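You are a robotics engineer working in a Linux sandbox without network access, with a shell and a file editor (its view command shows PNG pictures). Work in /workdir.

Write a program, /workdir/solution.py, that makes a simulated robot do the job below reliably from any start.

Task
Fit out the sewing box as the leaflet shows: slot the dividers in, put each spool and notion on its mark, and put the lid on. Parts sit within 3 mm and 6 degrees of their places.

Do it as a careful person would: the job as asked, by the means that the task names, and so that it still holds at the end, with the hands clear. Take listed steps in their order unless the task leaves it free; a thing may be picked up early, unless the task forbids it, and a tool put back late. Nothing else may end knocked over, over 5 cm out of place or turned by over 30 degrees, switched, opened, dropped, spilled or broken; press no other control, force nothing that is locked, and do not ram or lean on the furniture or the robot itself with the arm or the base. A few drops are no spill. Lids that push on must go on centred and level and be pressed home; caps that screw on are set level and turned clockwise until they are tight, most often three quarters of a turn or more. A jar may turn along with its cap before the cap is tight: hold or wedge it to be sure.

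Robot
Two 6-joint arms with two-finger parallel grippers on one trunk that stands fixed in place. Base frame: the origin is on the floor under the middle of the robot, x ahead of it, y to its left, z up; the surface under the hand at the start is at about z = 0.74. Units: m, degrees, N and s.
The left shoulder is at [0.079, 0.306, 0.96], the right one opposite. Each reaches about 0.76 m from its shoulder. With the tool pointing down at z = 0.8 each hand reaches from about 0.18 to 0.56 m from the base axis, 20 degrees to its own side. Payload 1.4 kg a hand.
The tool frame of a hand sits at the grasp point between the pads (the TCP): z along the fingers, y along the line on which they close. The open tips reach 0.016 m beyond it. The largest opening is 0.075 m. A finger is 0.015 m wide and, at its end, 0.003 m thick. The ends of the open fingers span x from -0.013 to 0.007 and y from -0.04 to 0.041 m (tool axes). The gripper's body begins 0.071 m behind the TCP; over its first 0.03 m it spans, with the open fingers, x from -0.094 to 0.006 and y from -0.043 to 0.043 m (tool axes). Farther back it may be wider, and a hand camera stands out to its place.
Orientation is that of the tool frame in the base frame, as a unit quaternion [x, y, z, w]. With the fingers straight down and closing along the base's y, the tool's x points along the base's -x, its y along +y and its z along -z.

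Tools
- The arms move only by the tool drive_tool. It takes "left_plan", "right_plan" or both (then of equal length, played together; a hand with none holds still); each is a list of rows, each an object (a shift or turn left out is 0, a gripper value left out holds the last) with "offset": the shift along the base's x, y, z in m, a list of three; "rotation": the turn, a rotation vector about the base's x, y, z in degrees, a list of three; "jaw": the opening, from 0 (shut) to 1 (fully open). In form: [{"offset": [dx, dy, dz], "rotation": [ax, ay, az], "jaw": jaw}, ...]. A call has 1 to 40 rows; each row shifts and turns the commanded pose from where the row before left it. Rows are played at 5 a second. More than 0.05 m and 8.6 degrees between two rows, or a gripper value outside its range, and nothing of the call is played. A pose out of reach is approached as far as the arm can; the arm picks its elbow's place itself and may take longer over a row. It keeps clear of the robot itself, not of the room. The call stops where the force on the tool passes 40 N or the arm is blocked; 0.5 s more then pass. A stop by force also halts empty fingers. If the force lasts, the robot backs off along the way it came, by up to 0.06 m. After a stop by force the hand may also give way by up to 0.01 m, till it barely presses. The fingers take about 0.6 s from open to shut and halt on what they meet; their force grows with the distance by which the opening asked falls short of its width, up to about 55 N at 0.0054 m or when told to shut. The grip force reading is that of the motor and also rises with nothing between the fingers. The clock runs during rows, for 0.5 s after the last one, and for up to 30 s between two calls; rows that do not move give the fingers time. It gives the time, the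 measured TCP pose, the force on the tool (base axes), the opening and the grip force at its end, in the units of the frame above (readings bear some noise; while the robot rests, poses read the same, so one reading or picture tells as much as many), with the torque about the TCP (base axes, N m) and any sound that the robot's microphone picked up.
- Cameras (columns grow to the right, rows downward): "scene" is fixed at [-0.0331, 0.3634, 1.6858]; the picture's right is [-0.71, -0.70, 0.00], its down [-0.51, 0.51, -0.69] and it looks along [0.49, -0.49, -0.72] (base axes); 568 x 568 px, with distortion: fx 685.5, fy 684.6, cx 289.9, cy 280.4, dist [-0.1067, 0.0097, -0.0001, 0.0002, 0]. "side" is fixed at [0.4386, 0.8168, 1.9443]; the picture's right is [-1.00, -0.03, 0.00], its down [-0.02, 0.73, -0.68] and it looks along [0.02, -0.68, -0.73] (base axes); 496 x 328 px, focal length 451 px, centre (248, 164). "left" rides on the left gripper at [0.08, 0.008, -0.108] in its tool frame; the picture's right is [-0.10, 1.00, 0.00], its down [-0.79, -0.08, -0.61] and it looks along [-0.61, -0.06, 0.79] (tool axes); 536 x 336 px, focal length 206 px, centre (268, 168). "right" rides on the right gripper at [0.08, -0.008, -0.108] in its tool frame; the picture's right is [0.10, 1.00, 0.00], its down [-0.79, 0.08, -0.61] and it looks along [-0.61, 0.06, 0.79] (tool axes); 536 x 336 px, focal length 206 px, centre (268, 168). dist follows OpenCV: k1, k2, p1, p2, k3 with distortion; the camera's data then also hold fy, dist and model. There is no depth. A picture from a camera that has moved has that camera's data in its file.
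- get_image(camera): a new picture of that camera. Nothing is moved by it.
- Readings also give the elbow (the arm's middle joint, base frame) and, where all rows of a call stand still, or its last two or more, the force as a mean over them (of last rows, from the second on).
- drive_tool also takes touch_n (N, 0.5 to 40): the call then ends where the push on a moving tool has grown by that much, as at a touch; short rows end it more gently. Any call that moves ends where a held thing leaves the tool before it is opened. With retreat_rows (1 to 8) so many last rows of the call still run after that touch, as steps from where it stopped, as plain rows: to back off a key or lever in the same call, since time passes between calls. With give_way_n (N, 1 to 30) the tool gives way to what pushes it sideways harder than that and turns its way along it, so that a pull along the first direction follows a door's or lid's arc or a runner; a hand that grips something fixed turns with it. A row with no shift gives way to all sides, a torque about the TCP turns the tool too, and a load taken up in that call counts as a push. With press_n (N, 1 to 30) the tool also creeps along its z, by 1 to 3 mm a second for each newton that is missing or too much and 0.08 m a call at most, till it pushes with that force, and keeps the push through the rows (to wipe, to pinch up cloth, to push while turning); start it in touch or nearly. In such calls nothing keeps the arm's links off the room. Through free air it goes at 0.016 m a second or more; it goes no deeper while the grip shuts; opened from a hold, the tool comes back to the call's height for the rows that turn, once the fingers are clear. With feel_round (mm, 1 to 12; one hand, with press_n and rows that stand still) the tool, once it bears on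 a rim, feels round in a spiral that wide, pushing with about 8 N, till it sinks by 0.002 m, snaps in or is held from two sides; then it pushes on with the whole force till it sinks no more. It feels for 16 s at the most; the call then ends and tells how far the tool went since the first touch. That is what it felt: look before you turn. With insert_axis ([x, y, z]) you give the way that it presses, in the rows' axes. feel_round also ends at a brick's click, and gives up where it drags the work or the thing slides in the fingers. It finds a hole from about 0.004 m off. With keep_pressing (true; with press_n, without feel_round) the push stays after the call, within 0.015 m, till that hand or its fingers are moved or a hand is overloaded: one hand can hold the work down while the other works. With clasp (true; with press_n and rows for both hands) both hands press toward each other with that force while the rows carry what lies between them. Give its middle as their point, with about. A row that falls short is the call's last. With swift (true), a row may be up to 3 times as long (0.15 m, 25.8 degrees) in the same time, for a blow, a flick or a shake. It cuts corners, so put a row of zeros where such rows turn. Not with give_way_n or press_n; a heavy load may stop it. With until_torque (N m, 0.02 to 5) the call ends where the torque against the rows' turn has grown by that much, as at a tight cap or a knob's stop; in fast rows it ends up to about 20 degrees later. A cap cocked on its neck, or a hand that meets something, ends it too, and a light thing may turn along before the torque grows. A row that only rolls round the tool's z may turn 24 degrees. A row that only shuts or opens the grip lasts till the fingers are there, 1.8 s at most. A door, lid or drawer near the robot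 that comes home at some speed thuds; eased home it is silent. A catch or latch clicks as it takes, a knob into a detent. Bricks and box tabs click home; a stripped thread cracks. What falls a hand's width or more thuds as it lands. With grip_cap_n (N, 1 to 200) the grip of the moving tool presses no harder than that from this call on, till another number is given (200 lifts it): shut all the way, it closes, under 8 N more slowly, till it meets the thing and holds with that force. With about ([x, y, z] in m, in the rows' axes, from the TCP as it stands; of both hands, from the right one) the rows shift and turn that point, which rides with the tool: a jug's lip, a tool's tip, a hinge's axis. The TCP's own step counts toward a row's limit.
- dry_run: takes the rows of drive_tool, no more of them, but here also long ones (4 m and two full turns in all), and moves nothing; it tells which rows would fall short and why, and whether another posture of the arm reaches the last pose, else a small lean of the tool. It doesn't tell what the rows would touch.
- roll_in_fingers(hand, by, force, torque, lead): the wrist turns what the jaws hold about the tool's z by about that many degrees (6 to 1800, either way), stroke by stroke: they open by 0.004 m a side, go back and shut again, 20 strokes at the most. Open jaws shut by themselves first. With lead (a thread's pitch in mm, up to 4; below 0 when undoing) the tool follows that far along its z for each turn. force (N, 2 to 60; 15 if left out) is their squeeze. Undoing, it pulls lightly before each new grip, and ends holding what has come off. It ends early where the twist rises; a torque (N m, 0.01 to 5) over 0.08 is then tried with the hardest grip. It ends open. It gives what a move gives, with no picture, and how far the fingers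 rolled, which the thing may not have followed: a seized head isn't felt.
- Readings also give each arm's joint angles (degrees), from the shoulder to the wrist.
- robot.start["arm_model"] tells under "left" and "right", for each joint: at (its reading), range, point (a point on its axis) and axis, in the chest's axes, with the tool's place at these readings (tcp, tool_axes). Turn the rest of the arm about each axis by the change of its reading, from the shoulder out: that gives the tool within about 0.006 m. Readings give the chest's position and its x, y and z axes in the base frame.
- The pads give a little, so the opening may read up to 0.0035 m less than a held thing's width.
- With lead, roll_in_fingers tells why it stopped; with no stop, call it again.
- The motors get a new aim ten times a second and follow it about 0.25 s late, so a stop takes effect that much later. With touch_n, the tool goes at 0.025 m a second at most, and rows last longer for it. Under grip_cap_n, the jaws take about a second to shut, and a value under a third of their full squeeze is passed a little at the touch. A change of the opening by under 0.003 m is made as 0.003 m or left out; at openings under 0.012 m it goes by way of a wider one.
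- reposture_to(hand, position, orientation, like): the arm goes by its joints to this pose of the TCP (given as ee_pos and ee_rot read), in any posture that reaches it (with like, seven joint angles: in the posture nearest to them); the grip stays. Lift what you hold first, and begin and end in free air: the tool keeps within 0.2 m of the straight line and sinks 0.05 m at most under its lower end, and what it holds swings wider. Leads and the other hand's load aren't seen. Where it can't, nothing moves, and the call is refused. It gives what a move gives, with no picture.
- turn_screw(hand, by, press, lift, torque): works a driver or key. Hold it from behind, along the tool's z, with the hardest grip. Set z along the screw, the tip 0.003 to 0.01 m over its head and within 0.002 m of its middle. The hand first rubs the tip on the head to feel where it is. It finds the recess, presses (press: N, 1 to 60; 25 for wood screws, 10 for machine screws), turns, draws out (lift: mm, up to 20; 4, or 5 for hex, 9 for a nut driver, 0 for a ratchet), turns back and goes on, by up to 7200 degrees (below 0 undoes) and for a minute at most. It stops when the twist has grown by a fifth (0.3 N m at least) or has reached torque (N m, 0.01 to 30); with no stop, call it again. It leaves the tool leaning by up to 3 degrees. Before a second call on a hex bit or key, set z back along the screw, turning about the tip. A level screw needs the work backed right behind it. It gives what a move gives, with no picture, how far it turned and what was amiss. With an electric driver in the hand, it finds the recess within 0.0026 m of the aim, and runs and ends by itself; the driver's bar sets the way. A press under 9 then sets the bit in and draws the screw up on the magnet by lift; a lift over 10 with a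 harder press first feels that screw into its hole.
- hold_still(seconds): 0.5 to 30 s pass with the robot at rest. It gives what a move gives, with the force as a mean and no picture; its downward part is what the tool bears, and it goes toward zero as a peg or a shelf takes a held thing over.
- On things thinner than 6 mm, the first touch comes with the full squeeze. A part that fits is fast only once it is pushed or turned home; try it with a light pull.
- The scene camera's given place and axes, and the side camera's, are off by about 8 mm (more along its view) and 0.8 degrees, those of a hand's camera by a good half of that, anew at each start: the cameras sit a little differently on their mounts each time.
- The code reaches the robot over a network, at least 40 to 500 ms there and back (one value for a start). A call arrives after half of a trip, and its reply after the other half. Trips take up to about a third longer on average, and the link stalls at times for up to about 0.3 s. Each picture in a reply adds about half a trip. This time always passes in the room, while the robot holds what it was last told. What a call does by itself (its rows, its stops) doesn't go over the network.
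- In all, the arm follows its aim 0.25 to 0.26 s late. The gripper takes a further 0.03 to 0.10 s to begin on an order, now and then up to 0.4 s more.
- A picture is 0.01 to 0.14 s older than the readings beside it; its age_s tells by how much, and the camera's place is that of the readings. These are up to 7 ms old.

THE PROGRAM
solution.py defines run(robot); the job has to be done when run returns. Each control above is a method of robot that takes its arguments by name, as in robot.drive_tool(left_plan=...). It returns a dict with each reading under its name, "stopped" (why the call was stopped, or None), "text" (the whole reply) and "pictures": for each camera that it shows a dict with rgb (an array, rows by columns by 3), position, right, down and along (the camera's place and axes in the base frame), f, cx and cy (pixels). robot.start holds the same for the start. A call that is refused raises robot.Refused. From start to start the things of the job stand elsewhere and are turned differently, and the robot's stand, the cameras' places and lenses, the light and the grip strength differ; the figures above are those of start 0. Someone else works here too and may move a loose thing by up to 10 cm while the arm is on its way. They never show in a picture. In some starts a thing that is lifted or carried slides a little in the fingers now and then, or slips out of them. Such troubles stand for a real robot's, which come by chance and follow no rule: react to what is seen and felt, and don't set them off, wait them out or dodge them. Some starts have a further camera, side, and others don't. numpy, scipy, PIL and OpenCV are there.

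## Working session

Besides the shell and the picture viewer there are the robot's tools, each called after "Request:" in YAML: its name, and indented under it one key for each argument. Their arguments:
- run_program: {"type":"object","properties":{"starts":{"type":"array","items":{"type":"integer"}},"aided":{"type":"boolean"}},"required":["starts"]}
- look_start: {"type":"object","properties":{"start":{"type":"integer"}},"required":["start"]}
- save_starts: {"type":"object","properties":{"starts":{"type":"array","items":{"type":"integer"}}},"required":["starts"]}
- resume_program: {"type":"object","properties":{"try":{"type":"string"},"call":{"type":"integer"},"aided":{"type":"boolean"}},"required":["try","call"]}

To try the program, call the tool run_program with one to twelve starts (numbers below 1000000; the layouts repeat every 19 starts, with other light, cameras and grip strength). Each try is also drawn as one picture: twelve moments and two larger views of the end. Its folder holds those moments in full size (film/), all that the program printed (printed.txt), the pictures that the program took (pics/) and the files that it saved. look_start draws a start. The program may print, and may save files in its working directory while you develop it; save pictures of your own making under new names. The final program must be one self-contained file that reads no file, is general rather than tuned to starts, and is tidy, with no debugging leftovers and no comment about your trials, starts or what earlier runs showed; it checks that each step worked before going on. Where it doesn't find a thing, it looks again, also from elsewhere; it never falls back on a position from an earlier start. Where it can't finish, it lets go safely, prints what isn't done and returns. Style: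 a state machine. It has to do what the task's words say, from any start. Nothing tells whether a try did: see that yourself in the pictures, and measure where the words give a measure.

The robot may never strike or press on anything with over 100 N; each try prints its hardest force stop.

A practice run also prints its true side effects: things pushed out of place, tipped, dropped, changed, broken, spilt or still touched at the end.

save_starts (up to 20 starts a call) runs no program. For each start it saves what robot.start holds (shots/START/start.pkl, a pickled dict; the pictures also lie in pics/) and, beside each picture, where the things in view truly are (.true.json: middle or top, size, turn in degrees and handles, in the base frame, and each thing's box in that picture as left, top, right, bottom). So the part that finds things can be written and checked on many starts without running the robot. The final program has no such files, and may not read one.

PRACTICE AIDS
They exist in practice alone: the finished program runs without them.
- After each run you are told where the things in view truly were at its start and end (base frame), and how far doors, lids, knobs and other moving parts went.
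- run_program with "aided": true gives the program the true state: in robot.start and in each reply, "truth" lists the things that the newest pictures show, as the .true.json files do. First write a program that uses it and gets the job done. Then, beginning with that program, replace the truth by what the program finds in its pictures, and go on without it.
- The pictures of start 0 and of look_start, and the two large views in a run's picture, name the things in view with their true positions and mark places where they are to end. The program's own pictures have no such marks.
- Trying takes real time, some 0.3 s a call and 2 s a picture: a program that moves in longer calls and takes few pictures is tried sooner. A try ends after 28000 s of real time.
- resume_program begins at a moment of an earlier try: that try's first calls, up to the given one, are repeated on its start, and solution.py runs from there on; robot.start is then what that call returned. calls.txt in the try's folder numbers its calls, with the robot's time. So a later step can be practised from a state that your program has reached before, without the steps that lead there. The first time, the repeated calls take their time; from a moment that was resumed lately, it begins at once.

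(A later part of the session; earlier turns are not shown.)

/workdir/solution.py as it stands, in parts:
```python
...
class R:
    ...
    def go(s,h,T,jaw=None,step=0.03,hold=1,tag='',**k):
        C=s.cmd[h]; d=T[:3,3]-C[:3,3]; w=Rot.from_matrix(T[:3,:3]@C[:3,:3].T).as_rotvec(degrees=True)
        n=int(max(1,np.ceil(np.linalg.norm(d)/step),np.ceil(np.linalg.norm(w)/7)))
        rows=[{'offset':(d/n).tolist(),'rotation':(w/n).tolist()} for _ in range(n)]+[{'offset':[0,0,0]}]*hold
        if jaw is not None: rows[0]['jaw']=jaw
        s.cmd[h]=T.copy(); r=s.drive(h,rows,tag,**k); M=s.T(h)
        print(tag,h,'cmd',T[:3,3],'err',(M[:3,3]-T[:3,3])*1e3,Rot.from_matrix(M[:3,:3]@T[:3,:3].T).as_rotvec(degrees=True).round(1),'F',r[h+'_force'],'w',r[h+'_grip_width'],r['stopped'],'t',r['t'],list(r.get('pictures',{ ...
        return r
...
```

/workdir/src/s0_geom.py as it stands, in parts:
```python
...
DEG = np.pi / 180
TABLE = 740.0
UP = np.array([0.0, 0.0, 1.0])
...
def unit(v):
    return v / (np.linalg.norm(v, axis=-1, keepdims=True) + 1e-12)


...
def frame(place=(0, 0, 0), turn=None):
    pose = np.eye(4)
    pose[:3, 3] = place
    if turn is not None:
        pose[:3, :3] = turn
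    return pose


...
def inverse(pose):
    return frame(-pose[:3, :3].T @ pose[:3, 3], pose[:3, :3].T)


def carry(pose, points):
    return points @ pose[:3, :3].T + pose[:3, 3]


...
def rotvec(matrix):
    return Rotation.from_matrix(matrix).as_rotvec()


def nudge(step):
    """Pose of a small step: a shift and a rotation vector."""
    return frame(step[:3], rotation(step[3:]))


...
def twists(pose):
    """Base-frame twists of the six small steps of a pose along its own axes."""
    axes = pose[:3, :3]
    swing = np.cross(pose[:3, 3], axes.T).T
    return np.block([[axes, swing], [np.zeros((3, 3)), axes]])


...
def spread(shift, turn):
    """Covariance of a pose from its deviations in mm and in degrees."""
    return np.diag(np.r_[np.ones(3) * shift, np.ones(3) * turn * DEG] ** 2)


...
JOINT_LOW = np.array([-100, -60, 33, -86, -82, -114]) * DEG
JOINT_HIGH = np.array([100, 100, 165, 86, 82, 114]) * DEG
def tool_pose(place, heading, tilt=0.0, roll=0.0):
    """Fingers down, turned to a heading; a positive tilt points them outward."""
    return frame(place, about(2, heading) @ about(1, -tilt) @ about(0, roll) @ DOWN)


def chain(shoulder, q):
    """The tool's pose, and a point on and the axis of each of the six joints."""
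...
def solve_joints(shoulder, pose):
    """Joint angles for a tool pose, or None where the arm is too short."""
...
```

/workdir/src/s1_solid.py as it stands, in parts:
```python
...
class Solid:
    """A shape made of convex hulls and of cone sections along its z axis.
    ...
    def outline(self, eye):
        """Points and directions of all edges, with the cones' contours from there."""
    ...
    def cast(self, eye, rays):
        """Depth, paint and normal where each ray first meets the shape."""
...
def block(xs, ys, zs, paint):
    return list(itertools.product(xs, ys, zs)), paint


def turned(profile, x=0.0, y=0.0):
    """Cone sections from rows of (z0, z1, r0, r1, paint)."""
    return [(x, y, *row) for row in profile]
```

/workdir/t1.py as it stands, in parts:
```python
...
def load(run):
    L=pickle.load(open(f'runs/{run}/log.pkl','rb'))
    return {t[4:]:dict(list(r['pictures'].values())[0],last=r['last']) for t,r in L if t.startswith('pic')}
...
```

```bash
cd /workdir; cat > src/s1a_paint.py <<'E'
# ------------------------------------------------------------------ paints

# Mean and deviation of log brightness, log red/green and log blue/green.
PALETTE = {
E
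python - <<'E' >> src/s1a_paint.py
import numpy as np
P={'table':(175,158,120),'board':(62,105,82),'black':(40,42,44),'walnut':(85,62,45),'liner':(190,192,188),'beech':(185,165,135),'patch':(130,175,170),'hole':(45,35,22),'teal':(65,130,125),'blue':(40,55,120),'pink':(160,100,120),'yellow':(150,125,40),'purple':(85,50,135),'white':(175,175,175),'brass':(125,95,22),'red':(160,30,40),'green':(55,110,55),'steel':(140,135,125),'tape':(170,145,35)}
for k,c in P.items():
    l=np.log(np.array(c)+10.); print(f"    '{k}': ({l.mean():.2f}, {l[0]-l[1]:.2f}, {l[2]-l[1]:.2f}, 0.35, {0.3 if k=='patch' else .15}, 0.18),")
E
cat >> src/s1a_paint.py <<'E'
}
PAINTS = list(PALETTE)
TONE_MEAN = np.array(list(PALETTE.values()))[:, :3]
TONE_SPREAD = np.array(list(PALETTE.values()))[:, 3:]
LOG_TO_TONE = np.array([[1 / 3, 1, 0], [1 / 3, -1, -1], [1 / 3, 0, 1]])
TONE_TO_LOG = np.linalg.inv(LOG_TO_TONE)


def tone(rgb):
    return np.log(rgb + 10.0) @ LOG_TO_TONE


def oddness(tones, paints):
    """Squared distance of tones from paints, in deviations."""
    return (((tones - TONE_MEAN[paints]) / TONE_SPREAD[paints]) ** 2).sum(-1)


E
cat > dims.py <<'E'
"""parametrised shapes for fitting"""
import numpy as np, types
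def G(g): return types.SimpleNamespace(**g)
FING=dict(xf=7,xt=-2,yt=1.2,zt=8,z1=-16,y1=7,x1=-24,i1=.01,z2=-60,y2=23,x2=-64,i2=3.5,z3=-69,y3=23,x3=-70,i3=4)
def finger(S,g,s):
    g=G(g); sec=[(g.zt,g.xt,0,g.yt),(g.z1,g.x1,g.i1,g.y1),(g.z2,g.x2,g.i2,g.y2),(g.z3,g.x3,g.i3,g.y3)]
    return S.Solid([([(x,s*y,z) for z,back,inner,outer in pair for x in (back,g.xf) for y in (inner,outer)],'black') for pair in zip(sec,sec[1:])],step=3)
E
cat > src/s2_shapes.py <<'E'
# ------------------------------------------------------------------ shapes

def finger(side):
    """A finger in the tool's axes, with its pad at y = 0."""
    sections = [(8, -2, 0, 1.2), (-16, -24, 0, 7), (-60, -64, 3.5, 23), (-69, -70, 4, 23)]
    return Solid([([(x, side * y, z) for z, back, *ys in pair for x in (back, 7) for y in ys],
                   'black') for pair in zip(sections, sections[1:])], step=3)


def sewing_box():
    hulls = [block((-105, 105), (-65, 65), (0, 6), 'liner')]
    for s in (-1, 1):
        hulls += [block((-113, 113), (65.1 * s, 73 * s), (0, 26), 'walnut'),
                  block((105.1 * s, 113 * s), (-65.1, 65.1), (0, 26), 'walnut'),
                  block((-108.8, 108.8), (65.1 * s, 68.9 * s), (26, 33.8), 'walnut'),
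                  block((105.1 * s, 108.8 * s), (-65.1, 65.1), (26, 33.8), 'walnut')]
        for near, far in ((2.5, 6.5), (-2.5, -6.5)):
            hulls.append(block((101 * s, 105.1 * s), (near, far), (6, 33.8), 'walnut'))
            hulls += [block((x + near, x + far), (61 * s, 65.1 * s), (6, 33.8), 'walnut')
                      for x in (-CROSS_X, CROSS_X)]
    cones = turned([(6, 23, 5.4, 5.4, 'beech'), (23, 26, 5.4, 3.9, 'beech')], THIMBLE_X, ROW_Y)
    cones += turned([(6, 25.5, 12.2, 12.2, 'beech'), (25.5, 25.55, 9, 9, 'hole')], NEEDLES_X, ROW_Y)
    for colour, x in PEG_X.items():
        cones += turned([(6, 6.1, 13.5, 13.5, colour), (6, 34, 3, 3, 'beech'),
                         (34, 36, 3, 2, 'beech')], x, ROW_Y)
    return Solid(hulls, cones)


def divider(half, notches, notch_z):
    """A slat with bevelled lower corners, and notches between two heights."""
    cuts = [-half + 2] + [x + d for x in notches for d in (-2.4, 2.4)] + [half - 2]
    hulls = [block(cuts[k:k + 2], (-2, 2), notch_z if k % 2 else (0, 28), 'beech')
             for k in range(len(cuts) - 1)]
    for s in (-1, 1):
        end = [(half - 2, 0), (half, 2), (half, 28), (half - 2, 28)]
        hulls.append(([(s * x, y, z) for x, z in end for y in (-2, 2)], 'beech'))
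    return Solid(hulls, step=3)


def spool(colour):
    return Solid(cones=turned([(-0.05, 0, 3.6, 3.6, 'hole'), (0, 3, 14, 14, 'beech'),
                               (3, 42, 13, 13, colour), (42, 45, 14, 14, 'beech'),
                               (45, 45.05, 3.6, 3.6, 'hole')]), step=3)


CROSS_X, ROW_Y, THIMBLE_X, NEEDLES_X = 35.7, 34.0, 56.1, 87.0
PEG_X = {'yellow': 16.3, 'pink': -16.3, 'blue': -55.05, 'teal': -87.5}
FINGERS = {side: finger(side) for side in (-1, 1)}
HAND = Solid([block((-94, 8), (-48, 48), (-101, -70), 'black'),
              block((-80, -10), (-35, 35), (-250, -101), 'black'),
              block((-10, 70), (-12, 12), (-124, -112), 'black')], step=8)
CAMERA = Solid([block((-13, 13), (-13, 13), (-26, 0), 'black')], step=6)
BOARD = Solid([block((-155, 155), (-400, 400), (0, 7.9), 'beech'),
               block((-155, 155), (-400, 400), (7.9, 8), 'board')], step=10)
BOX = sewing_box()
RACK = Solid([block((-45, 45), (-65, 65), (0, 13), 'beech')], step=6)
LID = Solid([block((-113, 113), (-73, 73), (0, 36), 'walnut'),
             block((-103, 103), (-63, 63), (36, 36.1), 'patch')],
            turned([(36, 42, 5, 5, 'brass'), (39, 44, 4, 9, 'brass'), (44, 52, 9, 9, 'brass'),
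                    (52, 57, 9, 4, 'brass')]), step=5)
LONG_DIVIDER = divider(104.5, (-CROSS_X, CROSS_X), (0, 14))
SHORT_DIVIDER = divider(64.5, (0,), (14, 28))
NEEDLE_CASE = Solid(cones=turned([(0, 22, 8, 8, 'purple'), (22, 33, 8.2, 8.2, 'white'),
                                  (33, 47, 8.5, 8.5, 'purple')]), step=2.5)
THIMBLE = Solid(cones=turned([(0, 3, 9, 9, 'brass'), (3, 21, 8.5, 7.5, 'brass'),
                              (21, 24, 7.5, 4, 'brass')]), step=2.5)
TIN = Solid(cones=turned([(0, 34, 19.3, 19.3, 'green'), (34, 43, 20, 20, 'steel'),
                          (43, 43.05, 17, 17, 'green')]), step=3)
TAPE = Solid(cones=turned([(0, 19, 19, 19, 'tape')]), step=3)
CUSHION = Solid(cones=turned([(0, 10, 23.5, 23.5, 'beech'), (10, 20, 20, 23, 'red'),
                              (20, 30, 23, 20, 'red'), (30, 38, 20, 13, 'red'),
                              (38, 42, 13, 3, 'red')]), step=3)


E
cat > src/s3_model.py <<'E'
# ----------------------------------------------------- what the robot believes

class Belief:
    """The joint covariance of the errors of everything that is estimated."""

    def __init__(self):
        self.cov = np.zeros((0, 0))
        self.members = []

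    def enrol(self, member, cov):
        self.members.append(member)
        self.cov = block_diag(self.cov, cov)
        return slice(len(self.cov) - len(cov), len(self.cov))

    def reset(self, slot, cov):
        self.cov[slot, :] = self.cov[:, slot] = 0
        self.cov[slot, slot] = cov

    def loosen(self, slot, cov):
        self.cov[slot, slot] += cov

    def correct(self, step):
        for member in self.members:
            member.correct(step[member.slot])

    def snapshot(self):
        return self.cov.copy(), [dict(vars(member)) for member in self.members]

    def restore(self, snapshot):
        self.cov = snapshot[0].copy()
        for member, state in zip(self.members, snapshot[1]):
            vars(member).update(state)


class Arm:
    """An arm's readings, its last command and its calibration.

    The true joint angles are the read ones plus offsets, plus sag under
    gravity, plus a play that changes as the joints move.
    """

    OFFSET = np.array([3, 4, 4, 4, 3, 3]) * DEG
    SAG = np.array([1.0, 1.0, 1.0]) * DEG
    PLAY = np.array([0.15, 0.15, 0.2, 0.25, 0.25, 0.25]) * DEG

    def __init__(self, name, belief, start):
        self.name, self.belief = name, belief
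        self.side = 1 if name == 'left' else -1
        self.shoulder = np.array([60.0, 300.0 * self.side, 960.0])
        self.errors = np.zeros(15)
        picture = start['pictures'][name]
        axes = np.array([picture['right'], picture['down'], picture['along']]).T
        axes = Rotation.from_matrix(self.pose_read(start)[:3, :3].T @ axes).as_matrix()
        self.mount = frame((80, 8 * self.side, -108), axes)
        self.slot = belief.enrol(self, block_diag(
            np.diag(np.r_[self.OFFSET, self.SAG, self.PLAY] ** 2), spread((4, 4, 8), 0.7)))
        self.play = slice(self.slot.start + 9, self.slot.start + 15)
        self.mount_slot = slice(self.slot.start + 15, self.slot.stop)
        self.aim = self.pose_read(start)
        self.joints = solve_joints(self.shoulder, self.aim)
        self.read(start)

    def pose_read(self, reply):
        return frame(1000 * np.array(reply[self.name + '_ee_pos']),
                     Rotation.from_quat(reply[self.name + '_ee_rot']).as_matrix())

    def read(self, reply):
        """Take over new readings; the play is forgotten as far as the joints moved."""
        joints = solve_joints(self.shoulder, self.pose_read(reply))
        joints = self.joints if joints is None else joints
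        moved = abs(joints - self.joints)
        keep = np.exp(-moved.max() / (20 * DEG) - np.minimum(moved / (2 * DEG), 0.25))
        cov = self.belief.cov
        cov[self.play, :] *= keep[:, None]
        cov[:, self.play] *= keep
        self.belief.loosen(self.play, np.diag((1 - keep ** 2) * self.PLAY ** 2))
        self.errors = np.r_[self.errors[:9], self.errors[9:] * keep]
        self.joints = joints
        self.width = 1000 * reply[self.name + '_grip_width']
        self.force = np.array(reply[self.name + '_force'])

    def correct(self, step):
        self.errors = self.errors + step[:15]
        self.mount = self.mount @ nudge(step[15:])

    def bending(self, joints):
        """The matrix that turns the calibration into joint errors in this posture."""
        tool, points, axes = chain(self.shoulder, joints)
        weight = carry(tool, np.array([-40.0, 0.0, -130.0]))
        levers = np.cross(axes[1:4], points[1:4] - weight)[:, 2] / (400, 250, 100)
        return np.c_[np.eye(6), np.eye(6)[:, 1:4] * levers, np.eye(6)]

    def tool(self, joints=None):
        """The true pose of the tool."""
        joints = self.joints if joints is None else joints
        return chain(self.shoulder, joints + self.bending(joints) @ self.errors)[0]

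    def tool_twists(self, joints):
        """Base-frame twists of the tool per error in the belief."""
        bending = self.bending(joints)
        _, points, axes = chain(self.shoulder, joints + bending @ self.errors)
        out = np.zeros((6, len(self.belief.cov)))
        out[:, self.slot][:, :15] = np.c_[np.cross(points, axes), axes].T @ bending
        return out

    def joints_for(self, pose):
        """The readings at which the tool truly has this pose, or None."""
        true = solve_joints(self.shoulder, pose)
        if true is None:
            return None
        return true - self.bending(true - self.errors[:6]) @ self.errors

    def slack(self, pose):
        """How far the joints stay within their limits at this pose."""
        joints = self.joints_for(pose)
        if joints is None:
            return -1.0
        return min((joints - JOINT_LOW).min(), (JOINT_HIGH - joints).min())

    def gripper(self, tool, width):
        """The placed solids of the hand."""
        fingers = [(FINGERS[s], tool @ frame((0, s * width / 2, 0))) for s in (-1, 1)]
        return fingers + [(HAND, tool), (CAMERA, tool @ self.mount)]


class Thing:
    """A rigid thing; its pose is in the base frame, or in the tool's while held."""

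    def __init__(self, name, solid, belief):
        self.name, self.solid, self.belief = name, solid, belief
        self.local = None
        self.holder = None
        self.slot = belief.enrol(self, spread(1, 1))

    def correct(self, step):
        if self.local is not None:
            self.local = self.local @ nudge(step)

    def pose(self):
        return self.local if self.holder is None else self.holder.tool() @ self.local

    def centre(self):
        return carry(self.pose(), self.solid.middle)

    def put(self, pose, shift, turn, holder=None):
        """Start afresh from a pose, with deviations along the base's or the tool's axes."""
        self.holder = holder
        self.local = pose if holder is None else inverse(holder.tool()) @ pose
        axes = block_diag(self.local[:3, :3], self.local[:3, :3])
        self.belief.reset(self.slot, axes.T @ spread(shift, turn) @ axes)


E
cat > src/s4_vision.py <<'E'
# ------------------------------------------------------------------ seeing

class View:
    """One picture from a hand camera, with the arms' readings beside it."""

    def __init__(self, picture, arm, arms):
        self.arm = arm
        self.postures = {a: (a.joints, a.width) for a in arms}
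        self.rgb = picture['rgb'].astype(np.float32)
        self.linear = (self.rgb / 255) ** 2.2
        self.focal = picture['f']
        self.centre = np.array([picture['cx'], picture['cy']]) - 0.5
        self.size = np.array(self.rgb.shape[1::-1])
        self.wobble = np.zeros(6)
        self.cast = None
        self.stage([])

    def stage(self, things):
        """Place the camera, the hands and the things as they are now believed to be."""
        tools = {arm: arm.tool(joints) for arm, (joints, _) in self.postures.items()}
        self.pose = tools[self.arm] @ self.arm.mount @ nudge(self.wobble)
        self.placed = {}
        for thing in things:
            pose = thing.local if thing.holder is None else tools[thing.holder] @ thing.local
            self.placed[thing] = (thing.solid, pose)
        for arm, (_, width) in self.postures.items():
            parts = arm.gripper(tools[arm], width)
            for k, part in enumerate(parts[:3] if arm is self.arm else parts):
                self.placed[arm, k] = part

    def project(self, points):
        local = carry(inverse(self.pose), points)
        return local[:, :2] / np.maximum(local[:, 2:], 1.0) * self.focal + self.centre

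    def within(self, pixels, margin=3):
        return ((pixels > margin) & (pixels < self.size - 1 - margin)).all(1)

    def rays(self, pixels):
        return unit(np.c_[(pixels - self.centre) / self.focal, np.ones(len(pixels))]) \
            @ self.pose[:3, :3].T

    def on_level(self, pixels, height):
        rays, eye = self.rays(pixels), self.pose[:3, 3]
        return eye + rays * (height - eye[2]) / np.minimum(rays[:, 2:], -1e-3)

    def trace(self, rays, placed=None):
        """Depth, paint and normal of what the models put along each ray."""
        eye = self.pose[:3, 3]
        depth = np.minimum((TABLE - eye[2]) / np.minimum(rays[:, 2], -1e-6), 3000.0)
        paint = np.zeros(len(rays), int)
        normal = np.tile(UP, (len(rays), 1))
        for solid, pose in self.placed.values() if placed is None else placed:
            middle = carry(pose, solid.middle) - eye
            k = np.flatnonzero(middle @ middle - np.maximum(rays @ middle, 0) ** 2
                               < solid.radius ** 2)
            if len(k):
                d, p, n = solid.cast(carry(inverse(pose), eye), rays[k] @ pose[:3, :3])
                nearer = d < depth[k]
                k = k[nearer]
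                depth[k], paint[k], normal[k] = d[nearer], p[nearer], n[nearer] @ pose[:3, :3].T
        return depth, paint, normal

    def grid(self, step):
        return np.mgrid[step // 2:self.size[0]:step, step // 2:self.size[1]:step].reshape(2, -1).T

    def balance(self):
        """Estimate the picture's exposure and colour cast from the large surfaces."""
        pixels = self.grid(12)
        rays = self.rays(pixels)
        depth, paint, normal = self.trace(rays)
        x, y, _ = (self.pose[:3, 3] + rays * depth[:, None]).T
        known = np.isin(paint, [PAINTS.index(p) for p in ('table', 'board', 'liner', 'patch')])
        known &= (normal[:, 2] > 0.9) & (x > 190) & (x < 700) & (y > -650) & (y < 380)
        casts = (tone(self.rgb[pixels[:, 1], pixels[:, 0]]) - TONE_MEAN[paint])[known]
        casts = casts[np.hypot(casts[:, 1], casts[:, 2]) < 0.35]
        self.cast = np.median(casts, 0) if len(casts) > 15 else np.zeros(3)

    def edges(self, key):
        """Those points on a placed solid's edges that should show as clean steps."""
        solid, pose = self.placed[key]
        eye = self.pose[:3, 3]
        local, along = solid.outline(carry(inverse(pose), eye))
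        points = carry(pose, local)
        pixels = self.project(points)
        k = np.flatnonzero(self.within(pixels) & ((points - eye) @ self.pose[:3, 2] > 15))
        far = np.linalg.norm(points[k] - eye, axis=1)
        k = k[self.trace((points[k] - eye) / far[:, None])[0] > far - 1.2]
        tangent = (self.project(points[k] + 0.1 * along[k] @ pose[:3, :3].T) - pixels[k]) * 10
        across = unit(tangent)[:, ::-1] * (-1, 1)
        beside = pixels[k] + np.array([-1.8, -0.3, 0.3, 1.8])[:, None, None] * across
        depth, paint, normal = self.trace(self.rays(beside.reshape(-1, 2)))
        logs = (TONE_MEAN[paint] @ TONE_TO_LOG + 0.38 * (normal[:, 2:] - 1)).reshape(4, -1, 3)
        steps = np.linalg.norm(np.diff(logs, axis=0), axis=2)
        clean = (steps[1] > 0.18) & (np.maximum(steps[0], steps[2]) < 0.45 * steps[1])
        depth, paint = depth.reshape(4, -1)[1:3], paint.reshape(4, -1)[1:3]
        own = depth < np.linalg.norm(points[k] - eye, axis=1) + 6
        own &= (paint != 0) | (paint[::-1] == 0)
        share = np.minimum(np.linalg.norm(tangent, axis=1) * solid.step / 4, 1)
        found = dict(index=k, local=local[k], pixel=pixels[k], across=across, paint=paint.T,
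                     own=own.T, contrast=logs[2] - logs[1], share=share)
        return {name: value[clean] for name, value in found.items()}

    def match(self, edges, reach):
        """Search across each edge point; gives the offsets found and their weights."""
        pitch = max(0.5, reach / 12)
        half = int(round(max(1.0, reach / 5) / pitch))
        count = int(reach / pitch) + half + 1
        offsets = np.arange(-count, count + 1) * pitch
        across = edges['across']
        profile = 0
        for aside in np.array([-1, 0, 1]) * max(0.8, pitch):
            at = (edges['pixel'] + aside * across[:, ::-1] * (1, -1))[:, None] \
                + offsets[:, None] * across[:, None]
            profile = profile + cv2.remap(self.linear, at.astype(np.float32), None,
                                          cv2.INTER_CUBIC, borderMode=cv2.BORDER_REPLICATE) / 3
        total = np.cumsum(np.pad(np.maximum(profile, 1e-4), ((0, 0), (1, 0), (0, 0))), axis=1)
        means = (total[:, half:] - total[:, :-half]) / half
        before, after = means[:, :-half], means[:, half:]
        offsets = (offsets[half - 1:-half] + offsets[half:len(offsets) - half + 1]) / 2
        wanted = np.linalg.norm(edges['contrast'], axis=1)[:, None]
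        way = (edges['contrast'] / wanted)[:, None]
        tones = [tone(255 * side ** (1 / 2.2)) for side in (before, after)]
        contrast = ((tones[1] - tones[0]) @ TONE_TO_LOG * way).sum(2)
        slope = ((after - before) * way / (means.mean(1, keepdims=True) + 0.01)).sum(2)
        odd = sum(edges['own'][:, s, None] * oddness(tones[s] - self.cast, edges['paint'][:, s, None])
                  for s in (0, 1)) / np.maximum(edges['own'].sum(1), 1)[:, None]
        likely = 1 / (1 + (odd / (12 if reach > 10 else 40)) ** 2)
        score = np.minimum(contrast, 0.4 * wanted) * likely * np.exp(-0.5 * (offsets / reach) ** 2)
        peak = (slope[:, 1:-1] >= slope[:, :-2]) & (slope[:, 1:-1] > slope[:, 2:])
        score = np.where(peak, score[:, 1:-1], 0)
        row, best = np.arange(len(score)), score.argmax(1)
        a, b, c = (slope[row, best + k] for k in range(3))
        offset = offsets[best + 1] + pitch / 2 * (a - c) / np.minimum(a - 2 * b + c, -1e-9)
        weight = np.clip((contrast * likely)[row, best + 1] / 0.25, 0, 1) * (score[row, best] > 0.03)
        return np.where(weight > 0, offset, 0), weight


def fit(belief, views, things, keys, reaches, wobble=(0.15, 0.05)):
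    """Adjust the belief until the edges of some models lie on those in the pictures.

    `keys` are things, or (arm, number) for fingers; the search across the
    edges narrows through `reaches` (pixels).  Gives per key how many edge
    points should be in view and which share of them is found in place.
    """
    size = len(belief.cov)
    prior = block_diag(np.linalg.inv(belief.cov), *[np.linalg.inv(spread(*wobble))] * len(views))
    total = np.r_[np.zeros(size), np.concatenate([view.wobble for view in views])]
    for reach in reaches:
        matches = []
        for view in views:
            view.stage(things)
            if view.cast is None or reach > 10:
                view.balance()
            matches.append({})
            for key in keys:
                edges = view.edges(key)
                if len(edges['index']):
                    offset, edges['weight'] = view.match(edges, reach)
                    edges['found'] = edges['pixel'] + offset[:, None] * edges['across']
                    matches[-1][key] = edges
        for _ in range(3):
            info, pull = prior.copy(), prior @ total
            for number, (view, matched) in enumerate(zip(views, matches)):
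                view.stage(things)
                moves = {arm: np.pad(arm.tool_twists(joints), ((0, 0), (0, 6 * len(views))))
                         for arm, (joints, _) in view.postures.items()}
                camera = moves[view.arm].copy()
                camera[:, view.arm.mount_slot] = twists(view.pose)
                camera[:, size + 6 * number:size + 6 * number + 6] = twists(view.pose)
                for key, edges in matched.items():
                    pose = view.placed[key][1]
                    move = moves.get(key[0] if isinstance(key, tuple) else key.holder, 0) - camera
                    if not isinstance(key, tuple):
                        move[:, key.slot] = twists(pose)
                    points = carry(pose, edges['local'])
                    seen, across = carry(inverse(view.pose), points), edges['across']
                    edges['miss'] = ((view.project(points) - edges['found']) * across).sum(1)
                    slope = np.c_[across, -(across * seen[:, :2]).sum(1) / seen[:, 2]]
                    slope = (slope * view.focal / seen[:, 2:]) @ view.pose[:3, :3].T
                    slope = np.c_[slope, np.cross(points, slope)]
                    weight = edges['weight'] * edges['share'] / (0.3 + 0.25 * reach) ** 2 \
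                        / (1 + (edges['miss'] / (0.3 + 0.3 * reach)) ** 2) ** 2
                    info += move.T @ (slope.T * weight @ slope) @ move
                    pull += move.T @ (slope.T @ (weight * edges['miss']))
            step = -np.linalg.solve(info, pull)
            total += step
            belief.correct(step)
            for view, shake in zip(views, total[size:].reshape(-1, 6)):
                view.wobble = shake.copy()
    cov = np.linalg.inv(info)[:size, :size]
    belief.cov = (cov + cov.T) / 2
    quality = {}
    for key in keys:
        sets = [matched[key] for matched in matches if key in matched]
        count = sum(edges['share'].sum() for edges in sets)
        good = sum(edges['share'] @ ((edges['weight'] > 0) & (abs(edges['miss']) < 0.8))
                   for edges in sets)
        quality[key] = (count, good / max(count, 1e-9))
    for view, matched in zip(views, matches):
        view.stage(things)
        view.matched = matched
    return quality


E
cat > src/s5_robot.py <<'E'
# ------------------------------------------------------------------ moving

ROW_SHIFT, ROW_TURN = 35.0, 8.0 * DEG
FULL_OPEN = 75.0


def eased(pose_at, speed=ROW_SHIFT):
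    """Poses along a path over [0, 1], in the fewest rows that start and end gently."""
    for count in itertools.count(1):
        poses = [pose_at((1 - np.cos(np.pi * k / count)) / 2) for k in range(count + 1)]
        if all(np.linalg.norm(b[:3, 3] - a[:3, 3]) < speed
               and np.trace(a[:3, :3].T @ b[:3, :3]) > 1 + 2 * np.cos(ROW_TURN)
               for a, b in zip(poses, poses[1:])):
            return poses[1:]


class Rig:
    """The robot: its two arms, their cameras and the plain ways to move them."""

    def __init__(self, robot, belief):
        self.robot = robot
        self.arms = [Arm(name, belief, robot.start) for name in ('left', 'right')]
        self.left, self.right = self.arms

    def other(self, arm):
        return self.left if arm is self.right else self.right

    def picture(self, arm):
        reply = self.robot.get_image(camera=arm.name)
        return View(reply['pictures'][arm.name], arm, self.arms)

    def play(self, paths, widths=None, rest=4, **options):
        """Drive arms through commanded poses and let them rest; false if stopped."""
        length = max(map(len, paths.values())) + rest
        for first in range(0, length, 40):
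            plans = {}
            for arm, path in paths.items():
                rows = plans[arm.name + '_plan'] = []
                for k in range(first, min(first + 40, length)):
                    pose = path[k] if k < len(path) else arm.aim
                    rows.append({
                        'offset': ((pose[:3, 3] - arm.aim[:3, 3]) / 1000).tolist(),
                        'rotation': (rotvec(pose[:3, :3] @ arm.aim[:3, :3].T) / DEG).tolist()})
                    arm.aim = pose
                if widths and arm in widths:
                    rows[0]['jaw'] = float(np.clip(widths[arm] / FULL_OPEN, 0, 1))
            self.reply = self.robot.drive_tool(**plans, **options)
            for arm in self.arms:
                arm.read(self.reply)
            if self.reply['stopped'] or 'out of reach' in self.reply['text']:
                for arm in paths:
                    arm.aim = arm.pose_read(self.reply)
                return False
        return True

    @staticmethod
    def sweep(arm, poses, speed=ROW_SHIFT):
        """A path that turns the joints evenly from one true pose to the next."""
        path, start = [], solve_joints(arm.shoulder, arm.aim)
        start = arm.joints if start is None else start
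        for pose in poses:
            goal = arm.joints_for(pose)
            path += eased(lambda s: chain(arm.shoulder, start + s * (goal - start))[0], speed)
            start = goal
        return path


E
cat > dev.py <<'E'


# ---- development wrapper
import pickle as _pickle, traceback as _tb, time as _time
class _Rec:
    def __init__(s,robot):
        s.r=robot; s.Refused=robot.Refused; s.start=robot.start; s.log=[('start',{},s.pack(robot.start))]
    def pack(s,r):
        r=dict(r); r['pictures']={k:dict(p,rgb=cv2.imencode('.png',p['rgb'])[1]) for k,p in (r.get('pictures') or {}).items()}; return r
    def __getattr__(s,n):
        def call(**k):
            r=getattr(s.r,n)(**k); s.log.append((n,k,s.pack(r))); return r
        return call
_run=run
def run(robot):
    np.set_printoptions(precision=2,suppress=True,linewidth=170)
    if not hasattr(robot,'Refused') or getattr(robot,'offline',False): return _run(robot)
    rec=_Rec(robot)
    try: _run(rec)
    except Exception: print(_tb.format_exc()[-1500:])
    finally: _pickle.dump(rec.log,open('rec.pkl','wb'))
E
cat > build.sh <<'E'
#!/bin/bash
# build.sh [main file]  -> lib.py (library), solution.py (library + main + dev wrapper)
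cd /workdir
cat src/s0_geom.py src/s1a_paint.py src/s1_solid.py $(ls src/s[2-8]_*.py) > lib.py
if [ -n "$1" ]; then cat lib.py "$1" dev.py > solution.py; fi
E
chmod +x build.sh
cat > x_survey.py <<'E'
def run(robot):
    belief=Belief(); rig=Rig(robot,belief)
    R=[(300,-380,950,0,8,75),(380,-330,900,50,15,0),(460,-450,930,-15,25,75),(460,-150,930,0,25,0),(380,-200,900,-55,15,75),(300,-130,950,0,8,0)]
    L=[(300,60,950,0,8,75),(450,80,930,0,25,0),(380,150,900,50,15,75),(440,290,930,0,25,0),(360,300,900,-55,15,75),(300,320,950,0,8,0)]
    for r,l in zip(R,L):
        P={};W={}
        for arm,(x,y,z,h,t,w) in ((rig.right,r),(rig.left,l)):
            T=tool_pose((x,y,z),h*DEG,t*DEG); P[arm]=rig.sweep(arm,[T]); W[arm]=w
        if not rig.play(P,W,rest=5): print(rig.reply['text'][:200])
        for arm in rig.arms: rig.picture(arm)
E
./build.sh x_survey.py; export OMP_NUM_THREADS=1 OPENBLAS_NUM_THREADS=1; cat > rp.py <<'E'
import pickle,glob,cv2,numpy as np,json
np.set_printoptions(precision=2,suppress=True,linewidth=170)
def unpack(r):
    r=dict(r); r['pictures']={k:dict(p,rgb=cv2.imdecode(p['rgb'],1)) for k,p in r.get('pictures',{}).items()}; return r
def folder(run): return sorted(glob.glob(f'/workdir/runs/*{run}'))[-1]
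class Done(BaseException): pass
class Replay:
    offline=True
    class Refused(Exception): pass
    def __init__(s,run):
        s.log=pickle.load(open(folder(run)+'/rec.pkl','rb')); s.start=unpack(s.log[0][2]); s.i=0
    def __getattr__(s,n):
        def call(**k):
            s.i+=1
            if s.i>=len(s.log): raise Done('end')
            if s.log[s.i][0]!=n or (n=='get_image' and k!=s.log[s.i][1]): raise Done(f'diverged at {s.i}')
            return unpack(s.log[s.i][2])
        return call
def start(i): return pickle.load(open(f'/workdir/shots/{i}/start.pkl','rb'))
E
python - <<'E'
from lib import *
import rp
class F: start=rp.start(0)
rig=Rig(F,Belief())
R=[(300,-380,950,0,8,75),(380,-330,900,50,15,0),(460,-450,930,-15,25,75),(460,-150,930,0,25,0),(380,-200,900,-55,15,75),(300,-130,950,0,8,0)]
L=[(300,60,950,0,8,75),(450,80,930,0,25,0),(380,150,900,50,15,75),(440,290,930,0,25,0),(360,300,900,-55,15,75),(300,320,950,0,8,0)]
for arm,Q in ((rig.right,R),(rig.left,L)):
    for x,y,z,h,t,w in Q:
        T=tool_pose((x,y,z),h*DEG,t*DEG); q=arm.joints_for(T); print(q/DEG,arm.slack(T)/DEG,abs(arm.tool(q)-T).max())
for i in range(19):
    s=rp.start(i); print(i,s['left_ee_pos'],s['right_ee_pos'],end=' | ')
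E
```

```text
[-17.08  -1.71 112.24  61.82  -2.34 -16.92] 24.18249197914774 5.684341886080802e-14
[ -5.44  10.68 110.2   50.48 -12.31 -54.5 ] 35.52360769055995 5.684341886080802e-14
[-20.98  21.47  91.23  42.41  -2.52  -5.42] 43.588044800222924 1.1368683772161603e-13
[22.09 22.26 89.95 44.42  9.14 20.19] 41.58078857404644 3.410605131648481e-13
[ 17.44  14.64 105.16  55.59  14.29  71.86] 30.4119858279899 1.1368683772161603e-13
[ 33.14   6.89 103.2   63.2    4.36  32.88] 22.799937597798152 1.1368683772161603e-13
[-42.66  16.5   91.51  66.08  -5.41 -42.38] 19.915072948357412 5.684341886080802e-14
[-31.46  27.83  81.71  48.77 -12.74 -29.01] 37.22942237733456 1.1368683772161603e-13
[-25.2   18.63  99.91  57.55 -14.49 -74.7 ] 28.45062918128886 5.684341886080802e-14
[ -1.64  11.31 104.47  39.24  -0.69  -1.49] 46.76275785762806 1.1368683772161603e-13
[  0.08   6.17 115.44  49.67  12.25  54.15] 36.326839932643885 2.2737367544323206e-13
[  4.39  -4.26 114.67  61.62   0.61   4.35] 24.38079427614673 2.2737367544323206e-13
0 [0.3036, 0.3866, 0.9672] [0.3003, -0.2574, 0.97] | 1 [0.2697, 0.4544, 0.9695] [0.3116, -0.1182, 0.9696] | 2 [0.2645, 0.4563, 0.9663] [0.3084, -0.1277, 0.9708] | 3 [0.3003, 0.4013, 0.9656] [0.2078, -0.5108, 1.0207] | 4 [0.2725, 0.0268, 0.9926] [0.3155, -0.2366, 0.9946] | 5 [0.2823, 0.4304, 0.9659] [0.3165, -0.2356, 1.0254] | 6 [0.311, 0.1209, 0.97] [0.3026, -0.1383, 0.971] | 7 [0.2843, 0.4288, 0.9667] [0.2953, -0.1534, 1.0072] | 8 [0.2724, 0.4515, 0.9681] [0.3442, -0.193, 0.9683] | 9 [0.3014, 0.1403, 1.0006] [0.2525, -0.1019, 1.0118] | 10 [0.2878, 0.42, 0.9681] [0.3413, -0.1968, 0.9693] | 11 [0.2868, 0.424, 0.9667] [0.3141, -0.2387, 1.0056] | 12 [0.3037, 0.1382, 0.9698] [0.3034, -0.1372, 0.9694] | 13 [0.3055, 0.3793, 0.9677] [0.2821, -0.2758, 0.9895] | 14 [0.2717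, 0.4493, 0.9676] [0.3044, -0.1324, 0.9679] | 15 [0.3011, 0.1453, 0.9688] [0.2925, -0.1603, 1.0225] | 16 [0.2931, 0.415, 0.9685] [0.279, -0.1836, 1.0059] | 17 [0.2971, 0.4001, 0.9681] [0.3062, -0.2487, 1.0259] | 18 [0.3009, 0.1396, 0.9688] [0.3219, -0.0899, 0.9679] | 
```

```bash
cd /workdir; cat >> x_survey.py <<'E'
    truth={}
    for e in robot.log:
        for t in e[2].get('truth') or []: truth.setdefault((t['name'],round(t['centre'][1],2)),t)
    rng=np.random.default_rng(int(abs(rig.left.aim[0,3]*100)))
    home={a:tool_pose((280,a.side*380,950),0,8*DEG) for a in rig.arms}
    jobs={a:[] for a in rig.arms}
    for (n,_),t in truth.items():
        if n.startswith(('caddy','green','short','divider')): continue
        c=1000*np.array(t['centre']); arm=rig.left if c[1]>-30 else rig.right
        for rep in range(2 if 'lid' in n or 'box' in n or 'divider' in n else 1):
            for k in range(300):
                h=rng.uniform(-70,70)*DEG; tl=rng.uniform(0,35)*DEG; back=rng.uniform(-20,40)+60*np.tan(tl)
                T=tool_pose((c[0]-back*np.cos(h),c[1]-back*np.sin(h),rng.uniform(845,865)),h,tl)
                if arm.slack(T)>4*DEG: jobs[arm].append(T); break
    for arm in rig.arms:
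        o=rig.other(arm); rig.play({o:rig.sweep(o,[home[o]])},rest=0)
        for T in sorted(jobs[arm],key=lambda T:T[1,3]):
            if not rig.play({arm:rig.sweep(arm,[T])},{arm:rng.choice([0,40,75])},rest=5): print(rig.reply['text'][:200])
            rig.picture(arm)
E
./build.sh x_survey.py
```

```text
(no output)
```

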